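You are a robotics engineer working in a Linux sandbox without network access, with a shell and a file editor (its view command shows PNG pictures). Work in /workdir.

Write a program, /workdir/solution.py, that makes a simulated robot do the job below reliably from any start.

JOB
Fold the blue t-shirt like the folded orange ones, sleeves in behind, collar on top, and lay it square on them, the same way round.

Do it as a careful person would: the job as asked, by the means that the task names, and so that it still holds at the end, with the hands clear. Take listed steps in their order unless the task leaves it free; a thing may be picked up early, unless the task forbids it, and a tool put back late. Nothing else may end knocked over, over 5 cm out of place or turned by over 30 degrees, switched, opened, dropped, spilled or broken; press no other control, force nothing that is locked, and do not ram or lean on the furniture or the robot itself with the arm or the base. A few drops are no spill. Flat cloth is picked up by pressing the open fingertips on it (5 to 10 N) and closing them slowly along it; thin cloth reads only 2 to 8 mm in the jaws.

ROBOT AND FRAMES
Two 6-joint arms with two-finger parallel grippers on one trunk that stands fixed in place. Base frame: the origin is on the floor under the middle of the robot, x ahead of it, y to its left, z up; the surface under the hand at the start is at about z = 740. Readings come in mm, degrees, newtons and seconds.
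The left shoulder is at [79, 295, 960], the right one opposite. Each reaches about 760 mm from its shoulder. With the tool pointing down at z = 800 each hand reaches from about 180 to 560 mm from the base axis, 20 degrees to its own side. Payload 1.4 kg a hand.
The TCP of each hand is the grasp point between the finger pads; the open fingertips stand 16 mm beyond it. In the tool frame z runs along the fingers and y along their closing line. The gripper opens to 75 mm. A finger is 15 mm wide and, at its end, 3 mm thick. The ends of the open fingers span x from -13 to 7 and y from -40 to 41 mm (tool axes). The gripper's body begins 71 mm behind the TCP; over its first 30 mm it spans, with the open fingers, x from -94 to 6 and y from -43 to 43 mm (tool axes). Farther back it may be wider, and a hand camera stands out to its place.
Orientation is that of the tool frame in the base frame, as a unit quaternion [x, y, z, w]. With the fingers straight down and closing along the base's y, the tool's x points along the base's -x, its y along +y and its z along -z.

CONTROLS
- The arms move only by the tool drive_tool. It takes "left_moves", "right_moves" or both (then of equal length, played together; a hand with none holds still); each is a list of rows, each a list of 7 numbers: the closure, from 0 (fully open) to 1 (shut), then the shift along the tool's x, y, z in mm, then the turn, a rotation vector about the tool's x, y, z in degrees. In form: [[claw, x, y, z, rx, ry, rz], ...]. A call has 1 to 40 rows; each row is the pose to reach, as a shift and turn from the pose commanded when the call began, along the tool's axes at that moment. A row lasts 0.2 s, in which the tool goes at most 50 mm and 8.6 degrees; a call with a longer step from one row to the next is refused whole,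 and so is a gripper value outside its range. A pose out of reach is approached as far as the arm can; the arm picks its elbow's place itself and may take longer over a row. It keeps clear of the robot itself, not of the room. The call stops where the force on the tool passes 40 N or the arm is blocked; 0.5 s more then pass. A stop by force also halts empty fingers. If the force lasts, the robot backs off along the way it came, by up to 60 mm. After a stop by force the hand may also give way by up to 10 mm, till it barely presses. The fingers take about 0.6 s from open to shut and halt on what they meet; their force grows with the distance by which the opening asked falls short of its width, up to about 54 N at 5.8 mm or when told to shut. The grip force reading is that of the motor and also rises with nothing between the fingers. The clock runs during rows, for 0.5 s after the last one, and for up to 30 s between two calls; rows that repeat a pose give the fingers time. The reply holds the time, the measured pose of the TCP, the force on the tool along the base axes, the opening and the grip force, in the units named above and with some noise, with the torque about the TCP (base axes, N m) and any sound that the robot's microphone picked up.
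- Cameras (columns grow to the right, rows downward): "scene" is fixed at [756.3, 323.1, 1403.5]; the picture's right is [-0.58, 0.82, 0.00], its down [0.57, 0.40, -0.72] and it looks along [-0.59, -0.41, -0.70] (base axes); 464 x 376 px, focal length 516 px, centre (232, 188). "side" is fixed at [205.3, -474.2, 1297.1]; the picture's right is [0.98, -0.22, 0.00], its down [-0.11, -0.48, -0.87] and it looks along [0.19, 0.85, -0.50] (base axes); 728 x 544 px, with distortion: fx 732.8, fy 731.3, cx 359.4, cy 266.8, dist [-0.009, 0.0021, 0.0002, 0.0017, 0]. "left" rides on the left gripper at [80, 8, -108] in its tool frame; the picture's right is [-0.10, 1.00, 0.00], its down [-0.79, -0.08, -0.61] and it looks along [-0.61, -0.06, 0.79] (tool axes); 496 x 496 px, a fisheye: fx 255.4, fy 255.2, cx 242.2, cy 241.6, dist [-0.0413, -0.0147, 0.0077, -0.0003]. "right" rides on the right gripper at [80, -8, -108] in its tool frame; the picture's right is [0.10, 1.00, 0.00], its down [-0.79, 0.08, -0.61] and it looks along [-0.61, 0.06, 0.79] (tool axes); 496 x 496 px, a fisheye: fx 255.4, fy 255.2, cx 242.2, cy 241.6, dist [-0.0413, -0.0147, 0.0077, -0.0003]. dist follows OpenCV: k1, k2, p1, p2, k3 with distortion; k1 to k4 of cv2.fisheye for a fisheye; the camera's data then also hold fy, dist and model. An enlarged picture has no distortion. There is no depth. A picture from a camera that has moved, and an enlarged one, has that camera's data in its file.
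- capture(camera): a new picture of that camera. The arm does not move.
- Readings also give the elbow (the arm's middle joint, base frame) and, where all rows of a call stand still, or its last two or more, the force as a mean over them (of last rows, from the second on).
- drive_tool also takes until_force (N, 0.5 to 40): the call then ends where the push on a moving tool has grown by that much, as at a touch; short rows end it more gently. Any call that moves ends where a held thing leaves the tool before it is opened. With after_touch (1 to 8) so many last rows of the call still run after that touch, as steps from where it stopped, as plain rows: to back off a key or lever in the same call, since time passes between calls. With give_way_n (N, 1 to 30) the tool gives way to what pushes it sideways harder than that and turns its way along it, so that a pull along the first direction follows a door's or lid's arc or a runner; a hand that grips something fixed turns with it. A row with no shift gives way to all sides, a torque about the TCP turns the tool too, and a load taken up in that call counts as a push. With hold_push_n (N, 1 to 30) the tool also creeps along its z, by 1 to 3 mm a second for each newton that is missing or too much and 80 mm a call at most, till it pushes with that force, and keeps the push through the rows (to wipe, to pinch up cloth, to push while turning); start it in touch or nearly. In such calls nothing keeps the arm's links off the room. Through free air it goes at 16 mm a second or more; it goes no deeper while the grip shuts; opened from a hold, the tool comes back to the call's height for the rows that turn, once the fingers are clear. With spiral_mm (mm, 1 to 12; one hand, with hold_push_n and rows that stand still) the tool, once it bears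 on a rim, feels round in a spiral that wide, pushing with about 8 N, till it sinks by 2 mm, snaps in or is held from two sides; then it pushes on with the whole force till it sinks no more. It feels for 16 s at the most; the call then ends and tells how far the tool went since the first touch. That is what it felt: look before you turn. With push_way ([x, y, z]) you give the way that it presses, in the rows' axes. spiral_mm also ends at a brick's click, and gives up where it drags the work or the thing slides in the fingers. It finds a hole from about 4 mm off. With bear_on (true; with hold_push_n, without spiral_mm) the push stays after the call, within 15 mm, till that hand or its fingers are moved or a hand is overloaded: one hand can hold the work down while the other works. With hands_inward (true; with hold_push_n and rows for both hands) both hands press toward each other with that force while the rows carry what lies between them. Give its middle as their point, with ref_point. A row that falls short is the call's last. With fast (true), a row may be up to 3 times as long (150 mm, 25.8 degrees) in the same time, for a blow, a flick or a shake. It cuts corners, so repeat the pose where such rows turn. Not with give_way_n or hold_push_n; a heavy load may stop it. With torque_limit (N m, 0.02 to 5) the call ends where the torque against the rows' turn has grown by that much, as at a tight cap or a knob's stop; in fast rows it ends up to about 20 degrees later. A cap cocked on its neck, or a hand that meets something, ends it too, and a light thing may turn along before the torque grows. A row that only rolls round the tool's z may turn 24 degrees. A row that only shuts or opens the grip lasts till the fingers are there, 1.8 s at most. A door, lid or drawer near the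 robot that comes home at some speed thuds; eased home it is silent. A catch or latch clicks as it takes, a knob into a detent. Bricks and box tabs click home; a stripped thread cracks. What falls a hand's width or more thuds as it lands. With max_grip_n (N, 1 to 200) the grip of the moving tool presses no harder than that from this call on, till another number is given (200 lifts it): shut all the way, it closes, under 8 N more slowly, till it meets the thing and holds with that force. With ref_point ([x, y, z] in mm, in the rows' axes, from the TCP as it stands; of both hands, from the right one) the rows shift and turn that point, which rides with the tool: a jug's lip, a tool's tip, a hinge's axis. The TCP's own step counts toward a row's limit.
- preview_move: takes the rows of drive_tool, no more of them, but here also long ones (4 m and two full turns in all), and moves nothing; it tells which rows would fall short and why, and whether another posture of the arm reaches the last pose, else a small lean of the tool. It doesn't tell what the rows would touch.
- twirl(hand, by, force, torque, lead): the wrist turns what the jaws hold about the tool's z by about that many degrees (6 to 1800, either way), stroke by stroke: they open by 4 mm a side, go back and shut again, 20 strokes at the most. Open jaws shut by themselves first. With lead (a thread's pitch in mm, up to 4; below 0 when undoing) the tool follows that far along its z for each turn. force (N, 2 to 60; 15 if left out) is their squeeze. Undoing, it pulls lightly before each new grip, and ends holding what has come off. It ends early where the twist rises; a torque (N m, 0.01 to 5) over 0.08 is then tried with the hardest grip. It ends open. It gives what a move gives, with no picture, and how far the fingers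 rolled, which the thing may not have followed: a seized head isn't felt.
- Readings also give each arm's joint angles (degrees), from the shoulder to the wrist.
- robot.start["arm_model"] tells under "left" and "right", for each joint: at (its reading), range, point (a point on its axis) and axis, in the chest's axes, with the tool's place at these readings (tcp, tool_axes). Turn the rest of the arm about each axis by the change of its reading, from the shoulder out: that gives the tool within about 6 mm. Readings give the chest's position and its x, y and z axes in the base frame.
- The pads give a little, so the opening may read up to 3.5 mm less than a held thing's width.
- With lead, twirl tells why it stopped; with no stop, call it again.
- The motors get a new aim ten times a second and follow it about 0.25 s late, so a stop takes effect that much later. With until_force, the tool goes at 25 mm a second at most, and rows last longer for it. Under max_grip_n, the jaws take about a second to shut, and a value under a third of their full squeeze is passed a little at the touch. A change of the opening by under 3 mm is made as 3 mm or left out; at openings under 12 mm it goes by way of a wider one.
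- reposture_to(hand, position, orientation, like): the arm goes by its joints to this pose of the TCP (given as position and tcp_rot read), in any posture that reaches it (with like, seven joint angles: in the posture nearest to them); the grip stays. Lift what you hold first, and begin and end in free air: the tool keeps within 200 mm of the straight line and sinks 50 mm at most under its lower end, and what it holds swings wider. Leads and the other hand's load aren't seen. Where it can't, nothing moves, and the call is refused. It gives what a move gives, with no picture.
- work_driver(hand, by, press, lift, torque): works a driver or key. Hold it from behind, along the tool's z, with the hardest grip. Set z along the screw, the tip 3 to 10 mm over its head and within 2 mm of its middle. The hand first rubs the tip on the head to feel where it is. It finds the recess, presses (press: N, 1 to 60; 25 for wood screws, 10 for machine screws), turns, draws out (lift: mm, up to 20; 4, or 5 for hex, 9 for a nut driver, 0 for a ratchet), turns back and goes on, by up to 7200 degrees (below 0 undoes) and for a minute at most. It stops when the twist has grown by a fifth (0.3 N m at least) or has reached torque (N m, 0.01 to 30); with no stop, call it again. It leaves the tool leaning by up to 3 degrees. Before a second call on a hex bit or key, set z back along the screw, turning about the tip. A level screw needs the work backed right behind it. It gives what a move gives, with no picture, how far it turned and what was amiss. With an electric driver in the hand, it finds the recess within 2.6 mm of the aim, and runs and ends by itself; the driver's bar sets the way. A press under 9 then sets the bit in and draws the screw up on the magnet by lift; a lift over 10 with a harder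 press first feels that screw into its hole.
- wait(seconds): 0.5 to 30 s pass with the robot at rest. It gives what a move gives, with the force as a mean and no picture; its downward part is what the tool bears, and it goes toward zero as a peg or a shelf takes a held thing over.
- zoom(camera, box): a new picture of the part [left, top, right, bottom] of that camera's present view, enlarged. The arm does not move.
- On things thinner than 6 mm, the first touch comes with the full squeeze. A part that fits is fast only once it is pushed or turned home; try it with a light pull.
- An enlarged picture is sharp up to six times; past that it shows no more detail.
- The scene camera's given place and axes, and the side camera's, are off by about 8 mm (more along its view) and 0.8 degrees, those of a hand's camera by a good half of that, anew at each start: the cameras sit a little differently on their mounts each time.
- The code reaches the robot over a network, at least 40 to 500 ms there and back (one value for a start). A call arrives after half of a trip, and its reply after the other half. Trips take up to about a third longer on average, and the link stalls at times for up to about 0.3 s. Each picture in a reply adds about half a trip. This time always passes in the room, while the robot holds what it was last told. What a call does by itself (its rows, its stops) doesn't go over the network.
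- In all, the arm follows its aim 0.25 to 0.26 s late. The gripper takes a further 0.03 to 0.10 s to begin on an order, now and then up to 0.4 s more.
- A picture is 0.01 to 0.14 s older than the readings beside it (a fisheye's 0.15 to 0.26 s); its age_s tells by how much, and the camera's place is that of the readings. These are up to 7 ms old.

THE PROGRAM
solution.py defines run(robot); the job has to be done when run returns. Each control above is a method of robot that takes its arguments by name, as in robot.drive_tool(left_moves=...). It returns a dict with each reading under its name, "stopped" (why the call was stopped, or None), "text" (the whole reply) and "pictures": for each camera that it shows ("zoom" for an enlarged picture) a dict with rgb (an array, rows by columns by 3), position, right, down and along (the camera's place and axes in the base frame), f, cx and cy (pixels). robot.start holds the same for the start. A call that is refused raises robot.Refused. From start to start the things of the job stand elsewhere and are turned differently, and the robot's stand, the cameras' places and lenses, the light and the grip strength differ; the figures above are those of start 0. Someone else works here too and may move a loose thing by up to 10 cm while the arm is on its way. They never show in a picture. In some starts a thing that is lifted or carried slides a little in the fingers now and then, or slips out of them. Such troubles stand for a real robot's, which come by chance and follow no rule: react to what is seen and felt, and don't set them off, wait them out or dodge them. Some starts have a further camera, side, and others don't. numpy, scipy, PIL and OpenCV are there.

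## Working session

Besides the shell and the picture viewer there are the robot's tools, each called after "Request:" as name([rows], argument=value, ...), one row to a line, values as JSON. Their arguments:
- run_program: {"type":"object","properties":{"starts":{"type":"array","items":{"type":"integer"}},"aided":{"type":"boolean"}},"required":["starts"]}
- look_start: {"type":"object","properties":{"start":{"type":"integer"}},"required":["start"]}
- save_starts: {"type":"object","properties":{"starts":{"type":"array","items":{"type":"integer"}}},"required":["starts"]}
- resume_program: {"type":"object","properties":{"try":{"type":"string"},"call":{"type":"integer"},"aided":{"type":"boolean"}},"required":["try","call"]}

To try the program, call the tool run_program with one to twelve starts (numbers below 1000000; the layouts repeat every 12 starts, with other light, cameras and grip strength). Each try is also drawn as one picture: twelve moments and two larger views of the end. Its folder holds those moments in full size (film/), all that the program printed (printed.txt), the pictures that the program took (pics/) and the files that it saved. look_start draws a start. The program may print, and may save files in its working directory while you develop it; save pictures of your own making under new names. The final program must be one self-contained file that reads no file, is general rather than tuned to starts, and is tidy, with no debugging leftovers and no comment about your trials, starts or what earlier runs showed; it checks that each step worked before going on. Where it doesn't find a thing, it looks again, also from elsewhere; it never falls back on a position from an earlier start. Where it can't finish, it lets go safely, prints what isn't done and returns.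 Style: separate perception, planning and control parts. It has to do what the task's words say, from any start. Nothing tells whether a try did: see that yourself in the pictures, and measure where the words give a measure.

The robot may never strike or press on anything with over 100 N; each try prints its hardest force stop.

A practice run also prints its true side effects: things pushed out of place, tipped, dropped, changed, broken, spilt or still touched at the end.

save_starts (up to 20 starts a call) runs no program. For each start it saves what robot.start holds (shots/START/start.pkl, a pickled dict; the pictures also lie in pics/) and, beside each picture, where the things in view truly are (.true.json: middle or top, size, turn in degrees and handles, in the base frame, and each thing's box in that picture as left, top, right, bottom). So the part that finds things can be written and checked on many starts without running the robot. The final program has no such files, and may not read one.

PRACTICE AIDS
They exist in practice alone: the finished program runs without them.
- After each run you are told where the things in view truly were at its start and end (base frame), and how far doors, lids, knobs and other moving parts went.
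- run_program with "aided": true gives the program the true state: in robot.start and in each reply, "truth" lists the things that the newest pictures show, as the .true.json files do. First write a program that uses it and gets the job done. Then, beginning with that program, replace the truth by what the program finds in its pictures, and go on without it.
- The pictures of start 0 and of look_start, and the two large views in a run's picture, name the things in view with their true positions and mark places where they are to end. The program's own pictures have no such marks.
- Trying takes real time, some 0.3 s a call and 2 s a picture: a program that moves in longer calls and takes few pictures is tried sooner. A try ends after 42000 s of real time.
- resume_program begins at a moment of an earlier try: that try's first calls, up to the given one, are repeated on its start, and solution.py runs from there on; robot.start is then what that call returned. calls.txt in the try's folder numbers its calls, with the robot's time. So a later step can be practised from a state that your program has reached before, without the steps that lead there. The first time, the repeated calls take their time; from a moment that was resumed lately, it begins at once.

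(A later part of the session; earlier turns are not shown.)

```bash
cd /workdir && cat src/d_plan.py src/c_tshirt.py
```

```text
# ======================================================================================
# Planning: where the arms can be, and routes for both of them
# ======================================================================================

SHELF_LOW, SHELF_HIGH = np.array([-200.0, -437.0, 600.0]), np.array([163.0, 437.0, 862.0])
MAST, MAST_RADIUS, UPPER_ARM_RADIUS = np.array([-40.0, 0.0]), 27.0, 48.0
# Balls that wrap an arm: the link that carries each, its place from that link's end, and its radius.
BALLS = np.array([[1, 0, 0, 0, 51], [2, -200, 0, -8, 34], [2, -155, -10, -3, 32], [2, -101, -5, 4, 27],
                  [2, -51, -11, -1, 27], [2, 12, -10, -3, 42], [3, 2, 3, -7, 38], [3, 64, 5, -1, 42],
                  [4, -10, 42, -76, 20], [4, -10, -51, -68, 16], [4, -88, 35, -84, 12], [4, -88, -52, -78, 12],
                  [4, -40, 0, -121, 30], [4, 33, 0, -123, 12], [4, 83, 8, -130, 18],
                  [4, -2, 35, -15, 12], [4, -7, -34, -18, 14]], float)
ABOVE_FINGERS = slice(0, -2)
BERTH = BALLS[:, 4] + np.r_[18, 8, 8, 8, 8, np.zeros(len(BALLS) - 5)]  # elbow and forearm need more from the other arm
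CLOSE_GAP = 250.0  # hands nearer to each other than this have to slope apart
PINCH_FORCE = 7.0


class Unreachable(Failure):
    """The arms cannot go where a plan wants them."""


def arm_balls(hand, q):
    points, axes = arm_chain(hand, q)
    links, places = BALLS[:, 0].astype(int), BALLS[:, 1:4] * [1, SIDE[hand], 1]
    return points[..., links, :] + (axes[..., links, :, :] @ places[..., None])[..., 0]


def body_gap(hand, balls):
    """How far an arm keeps from the shelf that carries it, from the mast and from its own upper arm."""
    shelf = norm(np.maximum(np.maximum(SHELF_LOW - balls, balls - SHELF_HIGH), 0))
    gaps = np.minimum(shelf, norm(balls[..., :2] - MAST) - MAST_RADIUS)
    out, way = balls - shoulder(hand), balls[..., :1, :] - shoulder(hand)
    share = np.clip((out * way).sum(-1) / (way * way).sum(-1), -0.4, 1)
    own = np.where(BALLS[:, 0] > 2, norm(out - share[..., None] * way) - UPPER_ARM_RADIUS, np.inf)
    return (np.minimum(gaps, own) - BALLS[:, 4]).min(-1)


def arms_gap(left, right):
    squares = ((left ** 2).sum(-1)[..., :, None] + (right ** 2).sum(-1)[..., None, :]
               - 2 * left @ np.swapaxes(right, -1, -2))
    return (np.sqrt(np.maximum(squares, 0)) - BERTH[:, None] - BERTH).min((-1, -2))


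def lean_share(height):
    """How much of a slope may go into leaning: none for a pinch, little near the table."""
    return np.clip(height / 120, 0.3, 1.0) if height else 0.0


def sloping(hand, points, yaws, slopes, share):
    """Poses whose fingers slope away from the shoulder."""
    off = np.radians(outward(hand, points) - yaws)
    tilts = slopes * (np.cos(off) if share else 1.0)
    return np.stack(np.broadcast_arrays(*np.moveaxis(points, -1, 0), yaws, tilts, share * slopes * np.sin(off)), -1)


@dataclass
class Stance:
    """Poses of a hand at one place, with what each costs and the balls round the arm as it touches and as it presses."""
    poses: np.ndarray
    costs: np.ndarray
    balls: np.ndarray


class Space:
    """Tells how much room the arms have: in their joints, from the robot, the table and the pile."""

    def __init__(self, calibration, pile=None):
        self.calibration, self.pile = calibration, pile

    def room(self, hand, poses, push=0.0):
        """Margins of one arm, scaled so that 0 is just enough and 5 is ample, and the balls round it."""
        joints = joints_for(hand, poses)
        readings = joints - self.calibration.errors[hand][:6]
        if push:
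            joints = readings = readings + yielding(hand, joints, push)
        balls = arm_balls(hand, (joints + readings) / 2)
        below = balls[..., 2] - TABLE_Z + 8 * push
        if self.pile:
            below = np.minimum(below, np.maximum(below - PILE_HEIGHT, self.pile.outside(balls)))
        gaps = [(body_gap(hand, arm_balls(hand, readings)) - 4) / 2,
                ((below - BALLS[:, 4])[..., ABOVE_FINGERS].min(-1) - 4) / 2]
        return np.concatenate([joint_margins(readings) - 2, np.stack(gaps, -1)], -1), balls

    def margins(self, poses):
        """All margins for poses of both hands, which stand side by side in the last axis but one."""
        (left, left_balls), (right, right_balls) = (self.room(hand, poses[..., i, :]) for i, hand in enumerate(HANDS))
        return np.concatenate([left, right, (arms_gap(left_balls, right_balls)[..., None] - 6) / 4], -1)

    def ground(self, place):
        return PILE_HEIGHT if self.pile and self.pile.outside(place) < 5 else 0.0

    def settle(self, hand, place, height, yaw):
        """The pose at this place and yaw that slopes just enough to leave the arm room."""
        slopes = np.arange(0.0, 86.0, 5.0)
        poses = sloping(hand, at_height(place, height), natural_yaw(hand, place, yaw), slopes, lean_share(height))
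        return poses[np.argmax(np.minimum(self.room(hand, poses)[0].min(-1), 9) - slopes / 30)]

    def settle_both(self, places, height, yaws, held_tilts):
        """Likewise for two hands so near that they could meet. A change of tilt wrings the cloth; a lean only bends it."""
        tilts, leans = (a.ravel() for a in np.meshgrid(np.arange(-50.0, 81, 5), lean_share(height) * np.arange(-70.0, 71, 7)))
        stances = []
        for hand, place, yaw, held in zip(HANDS, places, yaws, held_tilts):
            poses = np.stack(np.broadcast_arrays(*at_height(place, height), yaw, tilts, leans), -1)
            margins, balls = self.room(hand, poses)
            costs = ((tilts - held) / 40) ** 2 + (leans / 70) ** 2 + (np.maximum(7 - margins.min(-1), 0) / 3) ** 2
            best = np.argsort(costs)[:130]
            stances.append(Stance(poses[best], costs[best], balls[best]))
        left, right = stances
        costs = left.costs[:, None] + right.costs + (np.maximum(36 - arms_gap(left.balls[:, None], right.balls), 0) / 14) ** 2
        i, j = np.unravel_index(costs.argmin(), costs.shape)
        return {"left": left.poses[i], "right": right.poses[j]}

    def stance(self, hand, place, closing, play, wish=None, slide=(0.0, 0.0), tilt=0.0):
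        """The ways to pinch at `place`, closing within `play` of `closing`; those near the yaw `wish` and `tilt` cost less."""
        senses, turns, tilts = (a.ravel() for a in np.meshgrid([-90, 90], np.linspace(-play, play, 2 * (play // 10) + 1),
                                                               np.arange(0, 46, 5.0)))
        ground = self.ground(place)
        poses = sloping(hand, at_height(place, ground), natural_yaw(hand, place, closing + senses + turns), 0, 0)
        poses[:, TILT] = tilts
        (free, balls), (pressed, pressed_balls) = self.room(hand, poses), self.room(hand, poses, PINCH_FORCE)
        least = np.minimum(free, pressed).min(-1)
        if any(slide):
            least = np.minimum(least, self.room(hand, poses - np.r_[slide, 0, 0, 0, 0])[0].min(-1))
        if self.pile and not ground:
            least = np.minimum(least, (self.pile.outside(balls[:, -2:]).min(-1) - 14) / 2)
        costs = abs(tilts - tilt) / 45 + (turns / (play + 10)) ** 2 + np.maximum(6 - least, 0) / 4
        if wish is not None:
            costs += np.clip(abs(wrap(poses[:, YAW] - wish)) - play, 0, 70) / 40
        good = np.nonzero(least > 1.5)[0]
        good = good[np.argsort(costs[good])[:80]]
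        return Stance(poses[good], costs[good], np.stack([balls[good], pressed_balls[good]], 1))

    def together(self, places, closings, play, wishes=(None, None), slide=(0.0, 0.0), tilts=(0.0, 0.0)):
        """The cost and the poses of the best way for both hands to pinch at once; no poses if there is none."""
        left, right = (self.stance(*asked, play, wish, slide, tilt)
                       for *asked, wish, tilt in zip(HANDS, places, closings, wishes, tilts))
        gaps = arms_gap(left.balls[:, None, :, None], right.balls[:, None]).min((-1, -2))
        costs = np.where(gaps > 7, left.costs[:, None] + right.costs + np.maximum(25 - gaps, 0) / 12, np.inf)
        if not np.isfinite(costs).any():
            return np.inf, None
        i, j = np.unravel_index(costs.argmin(), costs.shape)
        return costs[i, j], {"left": left.poses[i], "right": right.poses[j]}


class Reach:
    """A table of the room that an arm has, by place and direction, in the best of some poses."""

    GRID, STEP = Grid((-210, -1020), (840, 1050), 30.0), 15.0

    def __init__(self, space, hand, poses_for, push=0.0):
        ways = np.arange(0.0, 360.0 + self.STEP, self.STEP)
        near = abs(norm(self.GRID.points - shoulder(hand)[:2]) - 480) < 350
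        self.table = np.full((*self.GRID.shape, len(ways)), -30.0)
        for poses in poses_for(self.GRID.points[near][:, None], ways):
            self.table[near] = np.maximum(self.table[near], space.room(hand, poses, push)[0].min(-1))

    def cost(self, places, *ways):
        """Nothing where the arm has ample room in one of these directions, and much where it has none."""
        cells = np.moveaxis(self.GRID.to_cells(np.atleast_2d(places)), -1, 0)[::-1]
        margin = np.max([ndimage.map_coordinates(self.table, np.broadcast_arrays(*cells, way % 360 / self.STEP),
                                                 order=1, mode="nearest") for way in ways], 0)
        return np.maximum(6 - margin, 0) / 5 + 1.5 * np.clip(2.5 - margin, 0, 12)


@functools.lru_cache(None)
def holding_reach(calibration, hand, height):
    """The reach, by yaw, of a hand that holds cloth at this height or pinches it on the table."""
    def poses_for(places, yaws):
        for slope in (0.0, 15.0, 30.0, 45.0, 60.0) if height < 100 else (40.0, 60.0, 80.0):
            yield sloping(hand, at_height(places, height), yaws, slope, lean_share(height))

    return Reach(Space(calibration), hand, poses_for, 0.0 if height else PINCH_FORCE)


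ROW_SECONDS = 0.2
TURN_SPEED, LADEN_TURN_SPEED = 100.0, 60.0  # degrees per second; the soft wrists trail in quick turns


def lifted(pose, by):
    return pose + [0, 0, by, 0, 0, 0]


def placed(pose, place, height):
    return np.r_[at_height(place, height), pose[3:]]


@dataclass
class Row:
    """Both hands' poses, openings and downward pushes at the end of one row of the drive."""
    poses: np.ndarray
    widths: np.ndarray
    pushes: np.ndarray


class Route:
    """A path of both hands, put together leg by leg; `rows` bends it to where the arms can be."""

    def __init__(self, space, start):
        self.space = space
        self.wish, self.slack, self.legs = [start.poses], [np.zeros((2, 6))], []
        self.widths, self.pushes = start.widths.copy(), np.zeros(2)

    def end(self, hand):
        return self.wish[-1][HANDS.index(hand)]

    def jaws(self, hands, width, push=0.0):
        """The opening and the push for the legs that follow."""
        for hand in hands:
            self.widths[HANDS.index(hand)], self.pushes[HANDS.index(hand)] = width, push

    def move(self, goals, speed=300.0, exact=False):
        """Straight to `goals`, in one row at least; the turn of the tools may give unless `exact`."""
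        start = self.wish[-1]
        goal = np.array([goals.get(hand, self.end(hand)) for hand in HANDS])
        count = int(max(norm(goal[:, :3] - start[:, :3]).max() / 40, abs(goal - start)[:, 3:].max() / 12)) + 1
        for poses in np.linspace(start, goal, count + 1)[1:]:
            self.wish.append(poses)
            self.slack.append(np.array([self._slack(pose, width, push > 0 or (exact and hand in goals))
                                        for hand, pose, width, push in zip(HANDS, poses, self.widths, self.pushes)]))
        self.legs.append((len(self.wish) - 1 - count, len(self.wish), speed, self.widths.copy(), self.pushes.copy()))

    def shift(self, hands, by, speed=300.0, exact=False):
        self.move({hand: self.end(hand) + np.r_[by, 0, 0, 0] for hand in hands}, speed, exact)

    def pause(self, rows):
        for _ in range(rows):
            self.legs.append((len(self.wish) - 1, len(self.wish), 1.0, self.widths.copy(), self.pushes.copy()))

    @staticmethod
    def _slack(pose, width, exact):
        """How far a pose may stray: a hand that holds cloth keeps its place, a low one its level."""
        if exact:
            return np.zeros(6)
        aloft = np.clip((pose[2] - TABLE_Z - 20) / 120, 0, 1)
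        shift = 30.0 * max(aloft - 0.6, 0) / 0.4 if width > 0 else 0.0
        return np.array([shift, shift, shift / 2, 6 + 9 * aloft, 8 + 14 * aloft, 0.5 + 20 * aloft])

    def _bend(self):
        """The poses nearest to the wished ones that leave the arms room, changing smoothly."""
        wish, slack = np.array(self.wish), np.array(self.slack)
        count = len(wish)
        steps = sparse.kron(sparse.diags([1.0, -1.0], [0, 1], (count - 1, count)), sparse.eye(12))
        steps = steps @ sparse.diags((slack / [8, 8, 8, 5, 5, 5]).ravel())
        keep = sparse.eye(12 * count) + steps.T @ steps
        probes = np.r_[np.zeros((1, 12)), 0.01 * np.eye(12)].reshape(13, 1, 2, 6)
        x, best = np.zeros_like(wish), (-np.inf, wish)
        for attempt in range(24):
            margins = self.space.margins(wish + slack * (x + probes))
            least = margins[0][slack.any((1, 2))].min(initial=9.0)
            best = max(best, (least, wish + slack * x), key=lambda found: found[0])
            if least > 3.5 or (attempt > 9 and best[0] > 1.5):
                break
            wants = 1.5 * np.logaddexp(0, 5 - margins)
            slopes = np.moveaxis(wants[1:] - wants[0], 0, -1) / 0.01
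            blocks = np.swapaxes(slopes, 1, 2) @ slopes
            curvature = keep + sparse.bsr_matrix((blocks, np.arange(count), np.arange(count + 1)))
            step = spsolve(curvature.tocsc(), keep @ x.ravel() + (slopes * wants[0][..., None]).sum(1).ravel())
            x -= np.clip(step.reshape(x.shape), -0.8, 0.8) * (1.0 if attempt < 6 else 0.5)
        return best

    def possible(self):
        return self._bend()[0] > 0.5

    def rows(self):
        least, poses = self._bend()
        if least < 0:
            raise Unreachable("the arms have no room for this move")
        rows = []
        for first, end, speed, widths, pushes in self.legs:
            leg = poses[first:end]
            steps = np.diff(leg, axis=0)
            turn_speed = TURN_SPEED if widths.any() or norm(leg[0, 0, :3] - leg[0, 1, :3]) > CLOSE_GAP else LADEN_TURN_SPEED
            seconds = np.maximum(norm(steps[..., :3]) / speed, norm(steps[..., 3:]) / turn_speed).max(-1, initial=1e-6)
            clock = np.r_[0.0, np.cumsum(seconds)]
            for moment in np.linspace(0, clock[-1], int(clock[-1] / ROW_SECONDS) + 2)[1:]:
                pose = [np.interp(moment, clock, track) for track in leg.reshape(-1, 12).T]
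                rows.append(Row(np.reshape(pose, (2, 6)), widths, pushes))
        return rows


# The shirt spread out, in its own axes: u runs across it, v from the hem to the collar.
HEM_CORNER, ARMPIT, CUFF, SLEEVE_TIP = (170.0, 0.0), (177.0, 278.0), (219.0, 286.0), (262.0, 368.0)
SHOULDER, COLLAR_SIDE, NAPE, PRINT = (186.0, 427.0), (55.0, 478.0), (18.0, 464.0), (0.0, 307.0)
HALF_SHIRT = np.array([HEM_CORNER, ARMPIT, CUFF, SLEEVE_TIP, SHOULDER, COLLAR_SIDE, NAPE])
SHIRT = np.vstack([HALF_SHIRT, HALF_SHIRT[::-1] * [-1, 1]])
PRINT_AREA = 6700.0
SHIRT_MIDDLE = np.array([0.0, 240.0])


def filled(grid, *polygons):
    image = np.zeros(grid.shape, np.uint8)
    for polygon in polygons:
        cv2.fillPoly(image, [np.round(grid.to_cells(polygon) * 16).astype(np.int32)], 1, shift=4)
    return image > 0


@dataclass
class Spread:
    """The shirt lying flat, its middle at `origin` and its collar toward `angle`."""
    origin: np.ndarray
    angle: float
    score: float = 0.0

    @property
    def up(self):
        return heading(self.angle)

    @property
    def across(self):
        return -left_of(self.up)

    def on_table(self, own):
        return self.origin + (np.asarray(own, float) - SHIRT_MIDDLE) @ np.array([self.across, self.up])

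    def own(self, points):
        return SHIRT_MIDDLE + (points - self.origin) @ np.array([self.across, self.up]).T


@dataclass
class Laid:
    """How the shirt was last laid down: where the hands let go, how thick it was in them, and which way it trails."""
    ends: np.ndarray
    thicknesses: np.ndarray
    trail: np.ndarray

    def depth(self, points):
        return (points - self.ends[0]) @ self.trail


SHIRT_GRID = Grid((-600, -400), (600, 900), CELL)


def fit_spread(survey, laid):
    """The flat shirt that covers the cloth and shares the most of its outline. Where the cloth was held, its outline
    tells little; where it hung lowest, nothing can be turned in."""
    def trust(points):
        return np.clip(laid.depth(points) / 90, 0.3, 1) if laid else np.ones(points.shape[:-1])

    shirt = Shape(SHIRT_GRID, filled(SHIRT_GRID, SHIRT))
    rim, outline = resample(SHIRT, 10.0), survey.outline[::3]
    field, stamp = Grid(survey.centre - 560, survey.centre + 560, 8.0), Grid((-340, -340), (348, 348), 8.0)
    distance = survey.shape.outside(field.points)
    near = (trust(field.points) * np.exp(-(distance / 12) ** 2)).astype(np.float32)
    edge = (abs(distance) < 4).astype(np.float32)
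    guesses = []
    for angle in range(0, 360, 5):
        beyond = shirt.outside(Spread(np.zeros(2), angle).own(stamp.points))
        gain = cv2.matchTemplate(near, (abs(beyond) < 4).astype(np.float32), cv2.TM_CCORR)
        loss = cv2.matchTemplate(edge, np.clip(beyond / 20 - 0.5, 0, 1.5).astype(np.float32), cv2.TM_CCORR)
        _, score, _, cell = cv2.minMaxLoc(gain - loss)
        guesses.append(Spread(field.to_world(cell) + 340, angle, score))
    scores = np.array([guess.score for guess in guesses])
    peaks = [g for g, top in zip(guesses, ndimage.maximum_filter1d(scores, 5, mode="wrap")) if g.score == top]

    def misses(x, weights):
        spread = Spread(x[:2], x[2])
        return weights * survey.shape.outside(spread.on_table(rim)), np.maximum(shirt.outside(spread.own(outline)), 0)

    fits = []
    for guess in sorted(peaks, key=lambda guess: -guess.score)[:10]:
        x = least_squares(lambda x: np.concatenate(misses(x, trust(guess.on_table(rim)) > 0.6)), np.r_[guess.origin, guess.angle],
                          loss="arctan", f_scale=9.0, x_scale=[4, 4, 1], max_nfev=20).x
        spread = Spread(x[:2], x[2])
        off_rim, uncovered = misses(x, 1.0)
        spread.score = (10.0 * trust(spread.on_table(rim)) @ np.exp(-(off_rim / 9) ** 2)
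                        - 12.0 * np.clip(uncovered / 20 - 0.5, 0, 1.5).sum())
        if laid:
            spread.score -= 2.0 * max(laid.depth(spread.on_table(SHIRT)).max() - laid.depth(outline).max() - 45, 0)
        if survey.print_area > 2000:
            spread.score -= 6.0 * np.clip(norm(spread.on_table(PRINT) - survey.print_centre) - 25, 0, 80)
        fits.append(spread)
    return max(fits, key=lambda spread: spread.score)


def top_edge(u):
    return np.interp(abs(u), *np.array([NAPE, COLLAR_SIDE, SHOULDER, SLEEVE_TIP]).T)


class Lie:
    """How the shirt lies: the flat shirt that fits it best, and where the cloth falls short of that."""

    def __init__(self, survey, laid):
        self.survey, self.spread = survey, fit_spread(survey, laid)
        self.known = self.spread.score > 400

    def miss(self, own):
        """How far these points of the flat shirt lie outside the cloth."""
        return self.survey.shape.outside(self.spread.on_table(own))

    def line(self, hem, top):
        """Where the line from u = `hem` on the hem to u = `top` on the top edge truly ends, and how far off."""
        ends = self.spread.on_table([(hem, 0.0), (top, top_edge(top))])
        way = unit(ends[1] - ends[0])
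        found = ends[0] + self.survey.shape.stretch(ends[0], way)[:, None] * way
        return found, norm(found - ends)

    def wing(self, side):
        """The share of the sleeve and flank on this side that lies spread out."""
        wing = SHIRT_GRID.points[filled(SHIRT_GRID, SHIRT) & (side * SHIRT_GRID.points[..., 0] > 115)]
        return np.mean(self.miss(wing[::7]) < 5)

    def panel_flaw(self, low, high):
        """By how much the hem or the top edge is out of place between u = `low` and u = `high`."""
        u = np.linspace(low, high, 25)
        return max(np.percentile(abs(self.miss(np.c_[u, v])), 90) for v in (0 * u, top_edge(u)))


def strip_flaw(survey, strip):
    """How far the shirt with both sides folded in is from being straight and even; one is as much as will do."""
    widths = np.array([np.ptp(survey.shape.stretch(strip.point(share * strip.length, 0), left_of(strip.along)))
                       for share in (-0.42, 0.0, 0.4)])
    return max(abs(strip.length - 467) / 38, *abs(widths - [220, 209, 205]) / [28, 19, 25],
               strip.outside(survey.outline).max() / 24, abs(strip.local(survey.print_centre)[1]) / 18)


def packet_flaw(survey, packet, pile):
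    """Likewise for the folded shirt: its size against the pile's, what juts out or is missing, and its print's place."""
    size = np.ptp(survey.bounds(packet), axis=0)
    return max(*abs(size - [pile.length, pile.width]) / 22, packet.outside(survey.outline).max() / 15,
               (1 - survey.area / size.prod()) / 0.15, *abs(packet.local(survey.print_centre) - [-47, 0]) / [25, 18])


def stack_flaw(survey, pile):
    """Likewise for how the folded shirt's edges lie to those of the pile."""
    return abs(survey.bounds(pile) - np.outer([-0.5, 0.5], [pile.length, pile.width])).max() / 19
```

```bash
cd /workdir && cat dev/trial.py dev/exp_m1.py dev/exp_m3.py dev/snaps.py dev/pk.py; ls runs/025* runs/029*; grep -v "^ " runs/025*/log.txt | tail -30 | cut -c1-220
```

```text
"""dev wrapper: runs the job with logs, drawings and saved states"""
from dbg import *
import sol
from sol import *
from kit import mine
def mosaic(pictures,centre,z,half=380,cell=1.5):
    g=Grid(centre-half,centre+half,cell);best=np.full(g.shape,-1e9);im=np.zeros((*g.shape,3),np.float32)
    for p in pictures:
        px=g.pixels(p,z);ok=sample(~grow(shrink(p.robot(),2),4),px)>.9
        w=np.where(ok,-norm(g.points-p.position[:2])*(1 if p.fisheye is not None else .3),-1e8);u=w>best;im[u]=sample(p.rgb,px)[u];best[u]=w[u]
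    im=np.clip(im*1.25,0,255).astype(np.uint8)[...,::-1].transpose(1,0,2)[::-1,::-1].copy()
    return im,lambda P:np.round(g.shape[0]-1-g.to_cells(np.asarray(P)[...,:2])[...,::-1]).astype(np.int32)
def slim(p): return dict(hand=p.hand,joints=p.joints,rgb=p.rgb,cx=p.centre[0],cy=p.centre[1],f=p.focal[0],fy=p.focal[1],dist=p.fisheye,model='fisheye' if p.fisheye is not None else '',position=p.position,axes=p.axes)
def fat(d):
    p=Picture(d['hand'],d,d['joints']);p.position,p.axes=d['position'],d['axes'];return p
def f0(x): return np.round(x).astype(int).tolist()
def rect(r): return f'c{f0(r.centre)} a{r.angle:.1f} L{r.length:.0f} W{r.width:.0f}'
class View:
    "the newest top view, drawn on as plans are made"
    im=None
    @classmethod
    def save(c):
        if c.im is not None: cv2.imwrite(c.name,c.im)
    @classmethod
    def poly(c,P,col=(0,0,255),closed=True):
        if c.im is not None: cv2.polylines(c.im,[c.T(P)],closed,col,1);c.save()
    @classmethod
    def mark(c,p,t='',col=(0,255,0)):
        if c.im is not None: q=tuple(c.T(p).tolist());cv2.circle(c.im,q,3,col,-1);cv2.putText(c.im,t,(q[0]+5,q[1]-3),0,.45,col,1);c.save()
    @classmethod
    def text(c,t):
        if c.im is not None: c.line+=16;cv2.putText(c.im,t,(4,c.line),0,.5,(0,0,0),3);cv2.putText(c.im,t,(4,c.line),0,.5,(255,255,255),1);c.save()
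_Survey=sol.Survey
class Survey(_Survey):
    def __init__(s,pictures,*a): super().__init__(pictures,*a);s.pictures=pictures
sol.Survey=Survey
def wrapfn(owner,name,after):
    old=getattr(owner,name)
    def new(*a,**k): t=time.time();r=old(*a,**k);after(r,*a,**k);return r
    setattr(owner,name,new)
def said(*a): log('>>',*a)
def _lie(r,s,survey,laid):
    said('lie score',round(s.spread.score),'origin',f0(s.spread.origin),'angle',round(s.spread.angle),'wings',round(s.wing(1),2),round(s.wing(-1),2),'face',survey.face_up);View.poly(s.spread.on_table(SHIRT));View.text(f'fit {s.spread.score:.0f}')
wrapfn(sol.Lie,'__init__',_lie)
def _spreading(r,s,lie,holds,start):
    if not r: return said('NO HOLD')
    h,poses,lay,col=r;said('HOLD',h.kind,round(h.cost,1),'rank',[id(x) for x in holds].index(id(h)),'gap',round(norm(h.spots[0]-h.spots[1])),'slack',h.slack,'lay',f0(lay.span.middle),lay.span.angle,round(lay.travel),round(lay.cost,1),col,'| first',[(x.kind,round(float(x.cost),1)) for x in holds[:5]]);View.text(f'{h.kind} {h.cost:.1f} {col or ""} {lay.travel:.0f}')
wrapfn(sol.Planner,'spreading',_spreading)
wrapfn(sol.Planner,'packet_lay',lambda r,*a:said('packet lay',f0(r.span.middle),r.span.angle,round(r.travel),round(r.cost,1),f0(r.span.yaws)))

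wrapfn(_Survey,'box',lambda r,s,up:(said('box',rect(r),'ragged',round(r.outside(s.outline).max()),round(r.outside(s.outline).min())),View.poly(r.corners(),(0,255,255)),View.text(rect(r))))
wrapfn(_Survey,'frame',lambda r,s,up:said('frame',rect(r)))
wrapfn(sol.Planner,'pile_lay',lambda r,*a:said('pile lay',f0(r[0].span.middle),round(float(r[0].span.angle)),round(r[0].span.gap),round(r[1])))
def prof(S,B): return [round(np.ptp(S.shape.stretch(B.point(a*B.length,0),left_of(B.along)))) for a in(-.42,-.2,0,.2,.38)]
def _flaw(name):
    def f(r,S,B,*a): said(name,round(float(r),2),'w',prof(S,B),'bounds',f0(S.bounds(B)),'out',round(B.outside(S.outline).max()),'fill',round(S.area/np.ptp(S.bounds(B),axis=0).prod(),2),'print',f0(B.local(S.print_centre)));View.text(f'{name} {r:.2f}')
    wrapfn(sol,name,f)
for n in('strip_flaw','packet_flaw','stack_flaw'): _flaw(n)
class Trial(Job):
    def __init__(s,robot):
        super().__init__(robot);s.robot=robot;s.k=0;s.step='start'
    def survey(s,poses,colour,heights):
        S=super().survey(poses,colour,heights);s.k+=1;b=blue(s.robot.truth);tag=f'{s.k:02d}_{s.step}_{colour.__name__}'
        pickle.dump(dict(pictures=[slim(p) for p in S.pictures],table=s.calibration.table,heights=heights,truth=s.robot.truth,pile=s.space.pile,laid=s.laid,yaw=bearing(mine(s.calibration,[1,0,0])),call=s.robot.n),open(f'look_{tag}.pkl','wb'))
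        small=heights!=FLAT and s.step!='halve'
        View.im,View.T=mosaic(S.pictures,S.centre if S.found else np.array([450,0.]),TABLE_Z+heights[-1],*((200,.8) if small else (375,1.5)));View.name=f'top_{tag}.png';View.line=0;View.text(f's{start_no()} {tag}')
        if S.found: View.poly(S.outline,(255,255,255))
        if colour is Picture.blue:
            if s.space.pile: View.poly(s.space.pile.corners(),(0,128,255))
            if b and 'own_corners' in b:
                for p,n in zip(b['own_corners']+[b['neck']],['H0','H1','S0','S1','N']): View.mark(mine(s.calibration,p),n,(0,255,255))
        said('LOOK',tag,'area',int(S.area),'print',int(S.print_area),'cut',S.cut_off,'centre',f0(S.centre) if S.found else None,{k:v for k,v in (b or {}).items() if k in('lies_open','top_z')+(() if heights==FLAT else('corners',))})
        if heights not in(FLAT,FOLDED): said('truth',[(t['name'][:8],f0(mine(s.calibration,t['centre'])),t.get('yaw'),t.get('tilt')) for t in s.robot.seen if 'shirt' in t['name']])
        return S
    def pinch(s,poses,*a):
        for h,p in poses.items(): View.mark(p,h[0].upper())
        try: super().pinch(poses,*a)
        finally: said('pinch',*[(h[0],f0(p[[0,1,3,4]]),'err',f0((s.arms.pose(h)-p)[:3]),s.arms.opening(h)) for h,p in poses.items()])
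    def pull_taut(s,span,height): r=super().pull_taut(span,height);said('taut',round(span.gap),'->',round(r));return r
    def tow(s,t):
        said('tow',t.hand,[(f0(p),round(h),round(float(w))) for p,h,w in t.stops]);View.poly(np.array([p for p,_,_ in t.stops]),(0,255,0),False);super().tow(t)
    def shove(s,t):
        said('shove',t.pusher,'from',rect(s.space.pile),'to',rect(t.end),'goal',rect(t.goal),f0(t.poses[0]),f0(t.poses[-1]));View.poly(t.poses,(0,255,0),False);super().shove(t)
    def look_at_pile(s,*a): super().look_at_pile(*a);said('pile',rect(s.space.pile))
    def set_down(s): said('SET DOWN',traceback.format_exc(limit=-2));super().set_down()
    def store(s,name):
        d={k:v for k,v in s.__dict__.items() if k not in('arms','robot','planner','space','store')};d.update(aims=s.arms.aims,row=s.arms.row,pile=s.space.pile,next=name)
        pickle.dump(d,open(f'state_{s.robot.n:03d}_{name}.pkl','wb'))
def stepper(name):
    def step(s,*a):
        if not a or name=='spread': s.store(name)
        s.step=name;said('STEP',name,'call',s.robot.n,'t',s.arms.reply['time_s']);return getattr(Job,name)(s,*a)
    step.__name__=name;setattr(Trial,name,step)
for n in ('fetch','spread','tuck','halve','stack','inspect','restore'): stepper(n)
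class Timeout(BaseException): pass
def trial(robot,state=None,limit=7200,cls=None):
    robot=Spy(robot)
    if state: robot.start={**robot.start,'pictures':pickle.load(open('/workdir/shots/0/start.pkl','rb'))['pictures']}
    job=(cls or Trial)(robot);sol.print=lambda *a:said('PRINT',*a);t0=time.time();store=job.store
    def timed(name):
        store(name)
        if time.time()-t0>limit and name in('spread','fetch'): raise Timeout
    job.store=timed
    try:
        if state:
            d=pickle.load(open(f'/workdir/runs/{state}.pkl','rb'));job.calibration=job.arms.calibration=job.space.calibration=d.pop('calibration')
            job.arms.aims,job.arms.row,job.space.pile,first=(d.pop(k) for k in('aims','row','pile','next'));job.__dict__.update(d);job.laid=job.laid if hasattr(job.laid,'ends') else None;job.planner=Planner(job.space);robot.n=int(state.split('state_')[1][:3])
            job.go_on(getattr(job,first))
        else: job.do()
        said('DONE',job.undone,job.pile_astray)
    except Timeout: said('TIMEOUT')
    except Exception: said('FAILED',traceback.format_exc())
    said('END',robot.truth);print(open('log.txt').read().count('STEP'),'steps',[l for l in open('log.txt') if l.startswith('>> ') and l[3:7] in('DONE','TIME','FAIL')])
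_rows=sol.Route.rows
def rows(s):
    try: return _rows(s)
    except Unreachable:
        least,P=s._bend();m=s.space.margins(P);m[~np.array(s.slack).any((1,2))]=9;k,j=np.unravel_index(m.argmin(),m.shape)
        t=f"NO ROOM point {k}/{len(P)} {[h+n for h in 'LR' for n in ('1','2','3','4','5','6','body','below')][j] if j<16 else 'arms'} {least:.1f} {f0(P[k])} from {f0(P[0])} to {f0(P[-1])}"
        (said if 'runs' in os.getcwd() else print)(t);raise
sol.Route.rows=rows
from trial import *
def snap(job,tag,at,half=190):
    ims=[]
    for cam in('scene','side'):
        if cam not in job.fixed:
            try: job.fixed[cam]=job.robot.r.capture(camera=cam)['pictures'][cam];job.robot.n+=1
            except Exception: job.fixed[cam]=None
        d=job.fixed[cam]
        if d is None: continue
        l=np.array([d[k] for k in('right','down','along')])@(np.array(at)-d['position']);c=l[:2]/l[2]*d['f']+[d['cx'],d['cy']];H,W=d['rgb'].shape[:2];h=min(half/l[2]*d['f'],H/2-1);c=np.clip(c,h,[W-1-h,H-1-h])
        r=job.robot.r.zoom(camera=cam,box=[int(v) for v in(*(c-h),*(c+h))]);job.robot.n+=1;ims.append(cv2.resize(np.asarray(r['pictures']['zoom']['rgb'])[...,::-1],(400,400)))
        b=blue(r.get('truth'))
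    cv2.imwrite(f'snap_{job.robot.n}_{tag}.png',np.hstack(ims))
    if b: P=np.array(b['own_corners']);said('SNAP',tag,'HH',round(norm(P[0]-P[1])),'SS',round(norm(P[2]-P[3])),b['own_corners'],b['neck'])
class M1(Trial):
    fixed={}
    def set_down(s): raise Timeout
    def halve(s):
        s.store('halve');s.step='halve';survey=s.look_at_shirt(FOLDED);strip=survey.box(survey.print_centre-survey.centre)
        middle=strip.point(strip.local(survey.outline)[:,0].max()-FOLDED_LENGTH,0);across=left_of(strip.along);e=survey.shape.stretch(middle,across);said('waist',e[1]-e[0]);e=e.mean()+np.array([-66,66])
        poses,lay=s.planner.halving(Span.between(*(middle+e[::-1,None]*across)),strip.width+15,s.arms.row);held=Span.held_by(poses)
        s.pinch(poses,NARROW)
        with s.arms.route() as r: add_carry(r,lay.span.moved(lay.travel,-6),HALF_HANG+40,BRISK,HALF_HANG-10)
        said('held',[s.arms.opening(h) for h in HANDS],norm(s.arms.pose('left')[:3]-s.arms.pose('right')[:3]))
        snap(s,'hang',at_height(lay.span.moved(lay.travel).middle,130))
        with s.arms.route() as r: add_lay(r,lay.span,lay.travel,HALF_HANG,15)
        s.whereabouts=lay.span.moved(HALF_HANG/2).middle;s.store('stack');s.step='stack';S=s.look_at_shirt(FOLDED);S.frame(S.centre-S.print_centre);snap(s,'laid',at_height(S.centre,10))
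from exp_m1 import *
class M3(Trial):
    fixed={}
    def stack(s):
        s.step='stack';survey=s.look_at_shirt(FOLDED);packet=survey.frame(survey.centre-survey.print_centre)
        s.look_at_pile(s.space.pile.centre);s.pile_home=s.space.pile
        while s.planner.stacking_cost(s.space.pile)>STACKING_COST: s.shove(s.planner.berthing(s.space.pile,s.pile_home,packet)[0]);s.look_at_pile(s.space.pile.centre)
        poses=s.planner.stacking(packet,across_spots(survey,packet,GRIP+8-packet.length/2));s.pinch(poses,NARROW,(GRIP-3)*packet.along)
        poses={h:s.arms.pose(h) for h in HANDS};held=Span.held_by(poses);lay,hang=s.planner.pile_lay(packet,poses)
        def show(tag): said(tag,*[(f0(s.arms.pose(h)),s.arms.opening(h)) for h in HANDS],norm(s.arms.pose('left')[:3]-s.arms.pose('right')[:3]));snap(s,tag,np.mean([s.arms.pose(h)[:3] for h in HANDS],0)-[0,0,100],170)
        with s.arms.route() as r:
            for ahead,height in((15,55),(70,130),(130,hang-15),(130,hang+30)): r.move(held.moved(ahead,TAUT).poses(r.space,height),BRISK)
        show('lift')
        with s.arms.route() as r: add_carry(r,lay.span.moved(lay.travel-20),hang+25,BRISK)
        show('carry')
        with s.arms.route() as r: add_lay(r,lay.span,lay.travel,hang,15,15)
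        s.step='inspect';s.look_at_stack();snap(s,'stack',at_height(s.space.pile.centre,30),170)
import cv2,glob,sys,numpy as np
c=[]
for run in sys.argv[1:]:
    a=[cv2.imread(f) for f in sorted(glob.glob(f'/workdir/runs/{run}/snap*'))];t=[cv2.resize(cv2.imread(f),(400,400)) for f in sorted(glob.glob(f'/workdir/runs/{run}/top*blue*'))[-4:]]
    c+=[x[:,i:i+400] for x in a for i in range(0,x.shape[1],400)]+t
while len(c)%4:c.append(c[0]*0)
cv2.imwrite('/tmp/m.png',np.vstack([np.hstack(c[i:i+4]) for i in range(0,len(c),4)]))
"profiles of packets and piles: pk.py glob..."
import sys;sys.path.insert(0,'/workdir/dev')
from looks import *
import trial;trial.said=lambda *a:0
for f in sorted(f for p in sys.argv[1:] for f in glob.glob('/workdir/runs/'+p)):
    d=pickle.load(open(f,'rb'));P=[fat(p) for p in d['pictures']];Z=[p for p in P if p.fisheye is None]
    col=Picture.orange if 'orange' in f else Picture.blue
    S=Survey(Z,d['table'],col,d['heights'])
    if not S.found or not S.face_up: continue
    up=S.centre-S.print_centre
    if 'halve' in f: up=-up
    B=trial._Survey.frame(S,up) if 0 else S.frame(up);L=B.local(S.outline)
    prof=[f0(S.shape.stretch(B.point(a*B.length,0),left_of(B.along))) for a in(-.42,-.2,0,.2,.36)]
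    t=blue(d['truth']) if col is Picture.blue else [t for t in d['truth'] if 'orange' in t['name']][-1]
    print(f[14:-4],rect(B),'ext',f0(np.ptp(L,axis=0)),'w',[b-a for a,b in prof],'fill',round(S.area/np.prod(np.ptp(L,axis=0)),2),'out',round(B.outside(S.outline).max()),'print',f0(B.local(S.print_centre)),t.get('size'),t.get('top_z'))
runs/025_start35:
calls.pkl
calls.txt
film
film.png
log.txt
look_11_stack_blue.pkl
look_12_stack_orange.pkl
look_13_stack_orange.pkl
look_14_inspect_blue.pkl
look_15_inspect_blue.pkl
pics
printed.txt
shot_156_left.pkl
shot_157_right.pkl
shot_158_left_z.pkl
shot_159_right_z.pkl
shot_162_right.pkl
shot_163_right_z.pkl
shot_170_right.pkl
shot_171_right_z.pkl
shot_184_right.pkl
shot_185_right_z.pkl
shot_196_right.pkl
shot_197_right_z.pkl
snap_177_pinch.png
snap_181_stack.png
snap_193_stack.png
solution.py
state_153_stack.pkl
state_181_inspect.pkl
state_193_inspect.pkl
state_203_spread.pkl
top_11_stack_blue.png
top_12_stack_orange.png
top_13_stack_orange.png
top_14_inspect_blue.png
top_15_inspect_blue.png

runs/029_start35:
calls.pkl
calls.txt
film
film.png
log.txt
look_09_tuck_blue.pkl
look_10_halve_blue.pkl
look_11_stack_blue.pkl
pics
printed.txt
shot_130_left.pkl
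shot_131_right.pkl
shot_132_left_z.pkl
shot_133_right_z.pkl
shot_140_left.pkl
shot_141_right.pkl
shot_142_left_z.pkl
shot_143_right_z.pkl
shot_152_left.pkl
shot_153_right.pkl
shot_154_left_z.pkl
shot_155_right_z.pkl
solution.py
state_127_tuck.pkl
state_137_halve.pkl
state_149_stack.pkl
state_155_spread.pkl
top_09_tuck_blue.png
top_10_halve_blue.png
top_11_stack_blue.png
>> truth [('blue t-s', [504, 0, 785], None, None), ('folded o', [550, -17, 771], -90.0, 0), ('folded o', [548, -14, 750], -92.0, 0)]
>> box c[485, -14] a-7.2 L268 W245 ragged 22 -41
>> frame c[496, -16] a-7.2 L290 W245
>> shove left 0.0 from c[530, -13] a0.0 L232 W200 to c[539, -94] a-3.9 L232 W200 goal c[539, -257] a-11.7 L232 W200 [524, 94, 740, 81, -12, -35] [542, 1, 740, 73, -12, -35]
#187 drive_tool t=287.2 real=2/195 rows=15 {'fast': True} L [527, 130, 757] F[-3, 0, 10] w0.0 R [269, -366, 1123] F[1, 0, 0] w39.6 
#189 drive_tool t=288.6 real=1/196 rows=14 {'fast': True} L [536, 115, 765] F[0, -1, -1] w0.0 R [268, -366, 1114] F[0, 0, 0] w39.6 stopped in row 4 (left hand): the force on the tool passed its limit at 40 N (the reading
>> PRINT inspect: stopped in row 4 (left hand): the force on the tool passed its limit at 40 N (the readings are from after the stop); the commanded pose is now the measured one
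>> SET DOWN Traceback (most recent call last):
sol.Stopped: stopped in row 4 (left hand): the force on the tool passed its limit at 40 N (the readings are from after the stop); the commanded pose is now the measured one

#191 drive_tool t=290.4 real=1/197 rows=5 {'fast': False} L [534, 117, 884] F[-1, 0, -4] w75.0 R [268, -366, 1114] F[0, 0, 0] w74.6 
>> SNAP stack HH 210 SS 171 [[621.0, 47.0, 790.0], [423.0, 99.0, 742.0], [529.0, -145.0, 741.0], [575.0, 15.0, 782.0]] [646.0, -4.0, 783.0]
>> STEP inspect call 193 t 290.4
#195 drive_tool t=293.4 real=2/200 rows=9 {'fast': True} L [251, 173, 1130] F[-1, 0, 0] w75.0 R [353, -189, 1095] F[-1, -1, -2] w74.6 
#196 capture right real=1
#197 zoom right real=1
>> LOOK 15_inspect_blue area 65000 print 7031 cut False centre [489, -16] {'top_z': 816.0, 'lies_open': 0.36}
>> truth [('blue t-s', [504, 0, 785], None, None), ('folded o', [550, -17, 771], -90.0, 0), ('folded o', [548, -14, 750], -92.0, 0)]
>> box c[483, -14] a-7.7 L267 W249 ragged 25 -41
>> frame c[495, -15] a-7.7 L290 W249
>> shove left 0.0 from c[529, -13] a-0.5 L232 W200 to c[539, -97] a-2.5 L232 W200 goal c[549, -267] a-6.6 L232 W200 [520, 95, 740, 81, -12, -35] [535, -2, 740, 73, -12, -35]
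#199 drive_tool t=301.0 real=2/209 rows=15 {'fast': True} L [520, 130, 757] F[1, 0, 9] w0.0 R [270, -367, 1123] F[0, 1, 1] w74.6 
#201 drive_tool t=302.8 real=4/214 rows=16 {'fast': True} L [533, 89, 764] F[2, 0, 0] w0.0 R [268, -367, 1114] F[0, 1, -1] w74.6 stopped in row 6 (left hand): the force on the tool passed its limit at 46 N (the readings 
>> PRINT inspect: stopped in row 6 (left hand): the force on the tool passed its limit at 46 N (the readings are from after the stop); the commanded pose is now the measured one
>> SET DOWN Traceback (most recent call last):
sol.Stopped: stopped in row 6 (left hand): the force on the tool passed its limit at 46 N (the readings are from after the stop); the commanded pose is now the measured one

#203 drive_tool t=304.6 real=14/228 rows=5 {'fast': False} L [529, 91, 886] F[-1, 1, -5] w75.0 R [268, -367, 1114] F[0, 0, -1] w74.6 
>> TIMEOUT
>> END [{'name': 'blue t-shirt', 'centre': [505.0, -6.0, 785.0], 'corners': [[381.0, -85.0, 755.0], [615.0, -134.0, 791.0], [649.0, 87.0, 775.0], [363.0, 90.0, 745.0]], 'top_z': 818.0, 'own_corners': [[622.0, 45.0, 790.0
```

```bash
cd /workdir && cat src/c_survey.py; grep -n "^class \|^def \|    def " src/b_vision.py; sed -n '/^class Rectangle/,/^class /p' src/b_vision.py | head -70
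```

```text
# ======================================================================================
# Perception: garments seen from above
# ======================================================================================

CELL = 2.5
PILE_HEIGHT = 41.0
# Heights above the table between which a garment's edge is widest.
FLAT, FOLDED, PILED, STACKED = (5.0,), (6.0, 14.0), (12.0, 32.0), (PILE_HEIGHT + 6.0, PILE_HEIGHT + 14.0)


def resample(loop, step):
    """Points at even steps along a closed outline."""
    loop = np.vstack([loop, loop[:1]])
    length = np.r_[0.0, np.cumsum(norm(np.diff(loop, axis=0)))]
    places = np.linspace(0, length[-1], max(int(length[-1] / step), 8), endpoint=False)
    return np.stack([np.interp(places, length, loop[:, k]) for k in range(2)], 1)


def polygon_area(loop):
    return 0.5 * (left_of(loop) * np.roll(loop, -1, 0)).sum()


class Shape:
    """A patch on a grid that tells how far any point lies outside it; negative inside."""

    def __init__(self, grid, mask):
        self.grid = grid
        self.distance = grid.cell * np.where(mask, 0.5 - ndimage.distance_transform_edt(mask),
                                             ndimage.distance_transform_edt(~mask) - 0.5)

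    def outside(self, points):
        cells = self.grid.to_cells(np.reshape(points, (-1, 2)))
        found = ndimage.map_coordinates(self.distance, cells.T[::-1], order=1, mode="nearest")
        return found.reshape(np.shape(points)[:-1])

    def stretch(self, point, way):
        """From where to where the line through `point` runs over the patch; nothing if it misses."""
        steps = np.arange(-650.0, 650.0)
        inside = steps[self.outside(point + steps[:, None] * way) < 0]
        return inside[[0, -1]] if len(inside) else np.zeros(2)


@dataclass
class Corner:
    """A place where the cloth's outline juts out."""
    tip: np.ndarray
    inward: np.ndarray
    sharpness: float


class Survey:
    """What several pictures together show of the garment of one colour."""

    def __init__(self, pictures, table, colour, heights):
        corners = table.corners()
        self.grid = grid = Grid(np.maximum(corners.min(0) - 60, [-250, -1100]),
                                np.minimum(corners.max(0) + 60, [1100, 1100]), CELL)
        covered, bare, yellow = np.zeros((3, *grid.shape))
        for picture in pictures:
            cloth = colour(picture)
            printed = picture.print_on(cloth)
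            cloth = ndimage.binary_fill_holes(shrink(grow(picture.to_blurred_edge(cloth) | printed, 3), 3))
            hidden = grow(shrink((picture.robot() | picture.white()) & ~cloth, 2), 4)
            for height in heights:
                pixels = grid.pixels(picture, TABLE_Z + height)
                covered += sample(cloth, pixels) > 0.5
                bare += sample(~cloth & ~hidden, pixels) > 0.5
            yellow += sample(printed, pixels) > 0.5
        mask = (covered > 0) & (bare == 0) & (table.outside(grid.points) < (50 if heights == FLAT else 0))
        self._describe(ndimage.binary_fill_holes(largest_patch(grow(shrink(mask, 1), 1))), yellow > 0)
        self.cut_off = (grow(self.mask, 2) & (covered + bare == 0)).sum() > 20

    def _describe(self, mask, yellow):
        self.mask, printed = mask, mask & yellow
        self.area, self.print_area = mask.sum() * CELL ** 2, printed.sum() * CELL ** 2
        self.print_centre = self.grid.points[printed].mean(0) if printed.any() else None
        self.found = self.area > 8000
        if self.found:
            outline = self.grid.to_world(outer_contour(mask))
            outline = resample(ndimage.gaussian_filter1d(outline, 1.0, axis=0, mode="wrap"), 4.0)
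            self.outline = outline if polygon_area(outline) > 0 else outline[::-1]
            self.centre = self.grid.points[mask].mean(0)
            self.shape = Shape(self.grid, mask)

    @property
    def face_up(self):
        return self.print_area > 500

    def corners(self, span=10):
        ahead = unit(np.roll(self.outline, -span, 0) - self.outline)
        behind = unit(self.outline - np.roll(self.outline, span, 0))
        turn = np.degrees(np.arctan2((left_of(behind) * ahead).sum(1), (behind * ahead).sum(1)))
        peaks = (turn > 30) & (turn == ndimage.maximum_filter1d(turn, 2 * span - 3, mode="wrap"))
        return [Corner(self.outline[i], unit(ahead[i] - behind[i]), turn[i]) for i in np.nonzero(peaks)[0]]

    def box(self, up):
        """The rectangle that follows the outline most closely, its length running toward `up`."""
        rough = Rectangle.around(self.outline).facing(up)
        x = least_squares(lambda x: Rectangle(x[:2], *x[2:]).outside(self.outline),
                          np.r_[rough.centre, rough.angle, rough.length - 5, rough.width - 5],
                          loss="soft_l1", f_scale=3.0).x
        return Rectangle(x[:2], *x[2:])

    def frame(self, up):
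        """That rectangle, drawn out to the tips of the collar."""
        box = self.box(up)
        low, high = -box.length / 2, box.local(self.outline)[:, 0].max()
        return Rectangle(box.point((low + high) / 2, 0), box.angle, high - low, box.width)

    def bounds(self, box):
        """How far the outline reaches in the axes of the box: backward and to the right, then ahead and to the left."""
        return np.percentile(box.local(self.outline), [1, 99], axis=0)
7:class Picture:
10:    def __init__(self, hand, data, joints):
23:    def _stretch(self, angle):
26:    def camera_rays(self, pixels):
35:    def rays(self, pixels):
38:    def project(self, points):
45:    def on_plane(self, pixels, z):
50:    def box_around(self, points, margin=14):
58:    def blue(self):
61:    def orange(self):
64:    def yellow(self):
67:    def to_blurred_edge(self, mask):
76:    def print_on(self, cloth):
82:    def robot(self):
86:    def white(self):
89:    def table(self):
104:def disc(radius):
108:def grow(mask, radius):
112:def shrink(mask, radius):
116:def largest_patch(mask):
123:def hulls(mask):
131:def outer_contour(mask):
137:def sample(image, pixels):
142:def table_edge_rays(picture):
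163:class Rectangle:
171:    def along(self):
174:    def point(self, along, across):
177:    def local(self, points):
181:    def corners(self):
185:    def outside(self, points):
190:    def pick(self, index):
193:    def carried(self, old, new):
197:    def facing(self, way):
204:    def around(cls, points):
209:class Calibration:
214:    def __init__(self, start):
226:    def true_pose(self, hand, readings):
229:    def readings_for(self, hand, joints):
233:    def camera_pose(self, hand, readings, errors=None):
239:    def locate(self, picture):
243:    def fit(self, pictures):
250:            def residuals(x):
258:    def _rough_table(self, pictures):
266:    def _misses(self, x):
278:class Grid:
281:    def __init__(self, low, high, cell):
287:    def to_world(self, cells):
290:    def to_cells(self, points):
293:    def pixels(self, picture, z):
296:    def warp(self, picture, image, z):
class Rectangle:
    """A level rectangle, or many of one size: `length` runs along `angle`, `width` across it."""
    centre: np.ndarray
    angle: float
    length: float
    width: float

    @property
    def along(self):
        return heading(self.angle)

    def point(self, along, across):
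        return self.centre + along * self.along + across * left_of(self.along)

    def local(self, points):
        offsets = np.asarray(points)[..., :2] - self.centre
        return np.stack([(offsets * axis).sum(-1) for axis in (self.along, left_of(self.along))], -1)

    def corners(self):
        return np.array([self.point(i * self.length / 2, j * self.width / 2)
                         for i, j in ((-1, -1), (1, -1), (1, 1), (-1, 1))])

    def outside(self, points):
        """How far points lie outside the rectangle; negative inside."""
        over = abs(self.local(points)) - [self.length / 2, self.width / 2]
        return norm(np.maximum(over, 0)) + np.minimum(over.max(-1), 0)

    def pick(self, index):
        return replace(self, centre=self.centre[index], angle=self.angle[index])

    def carried(self, old, new):
        """This rectangle after the move that took another from `old` to `new`."""
        return replace(self, centre=new.point(*old.local(self.centre)), angle=self.angle + wrap(new.angle - old.angle))

    def facing(self, way):
        """The same rectangle, with its length along the side that points most nearly this way."""
        quarters = int(round(wrap(bearing(way) - self.angle) / 90))
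        sides = (self.width, self.length) if quarters % 2 else (self.length, self.width)
        return Rectangle(self.centre, wrap(self.angle + 90 * quarters), *sides)

    @classmethod
    def around(cls, points):
        centre, (length, width), angle = cv2.minAreaRect(np.asarray(points, np.float32))
        return cls(np.array(centre, float), angle, length, width)


class Calibration:
```

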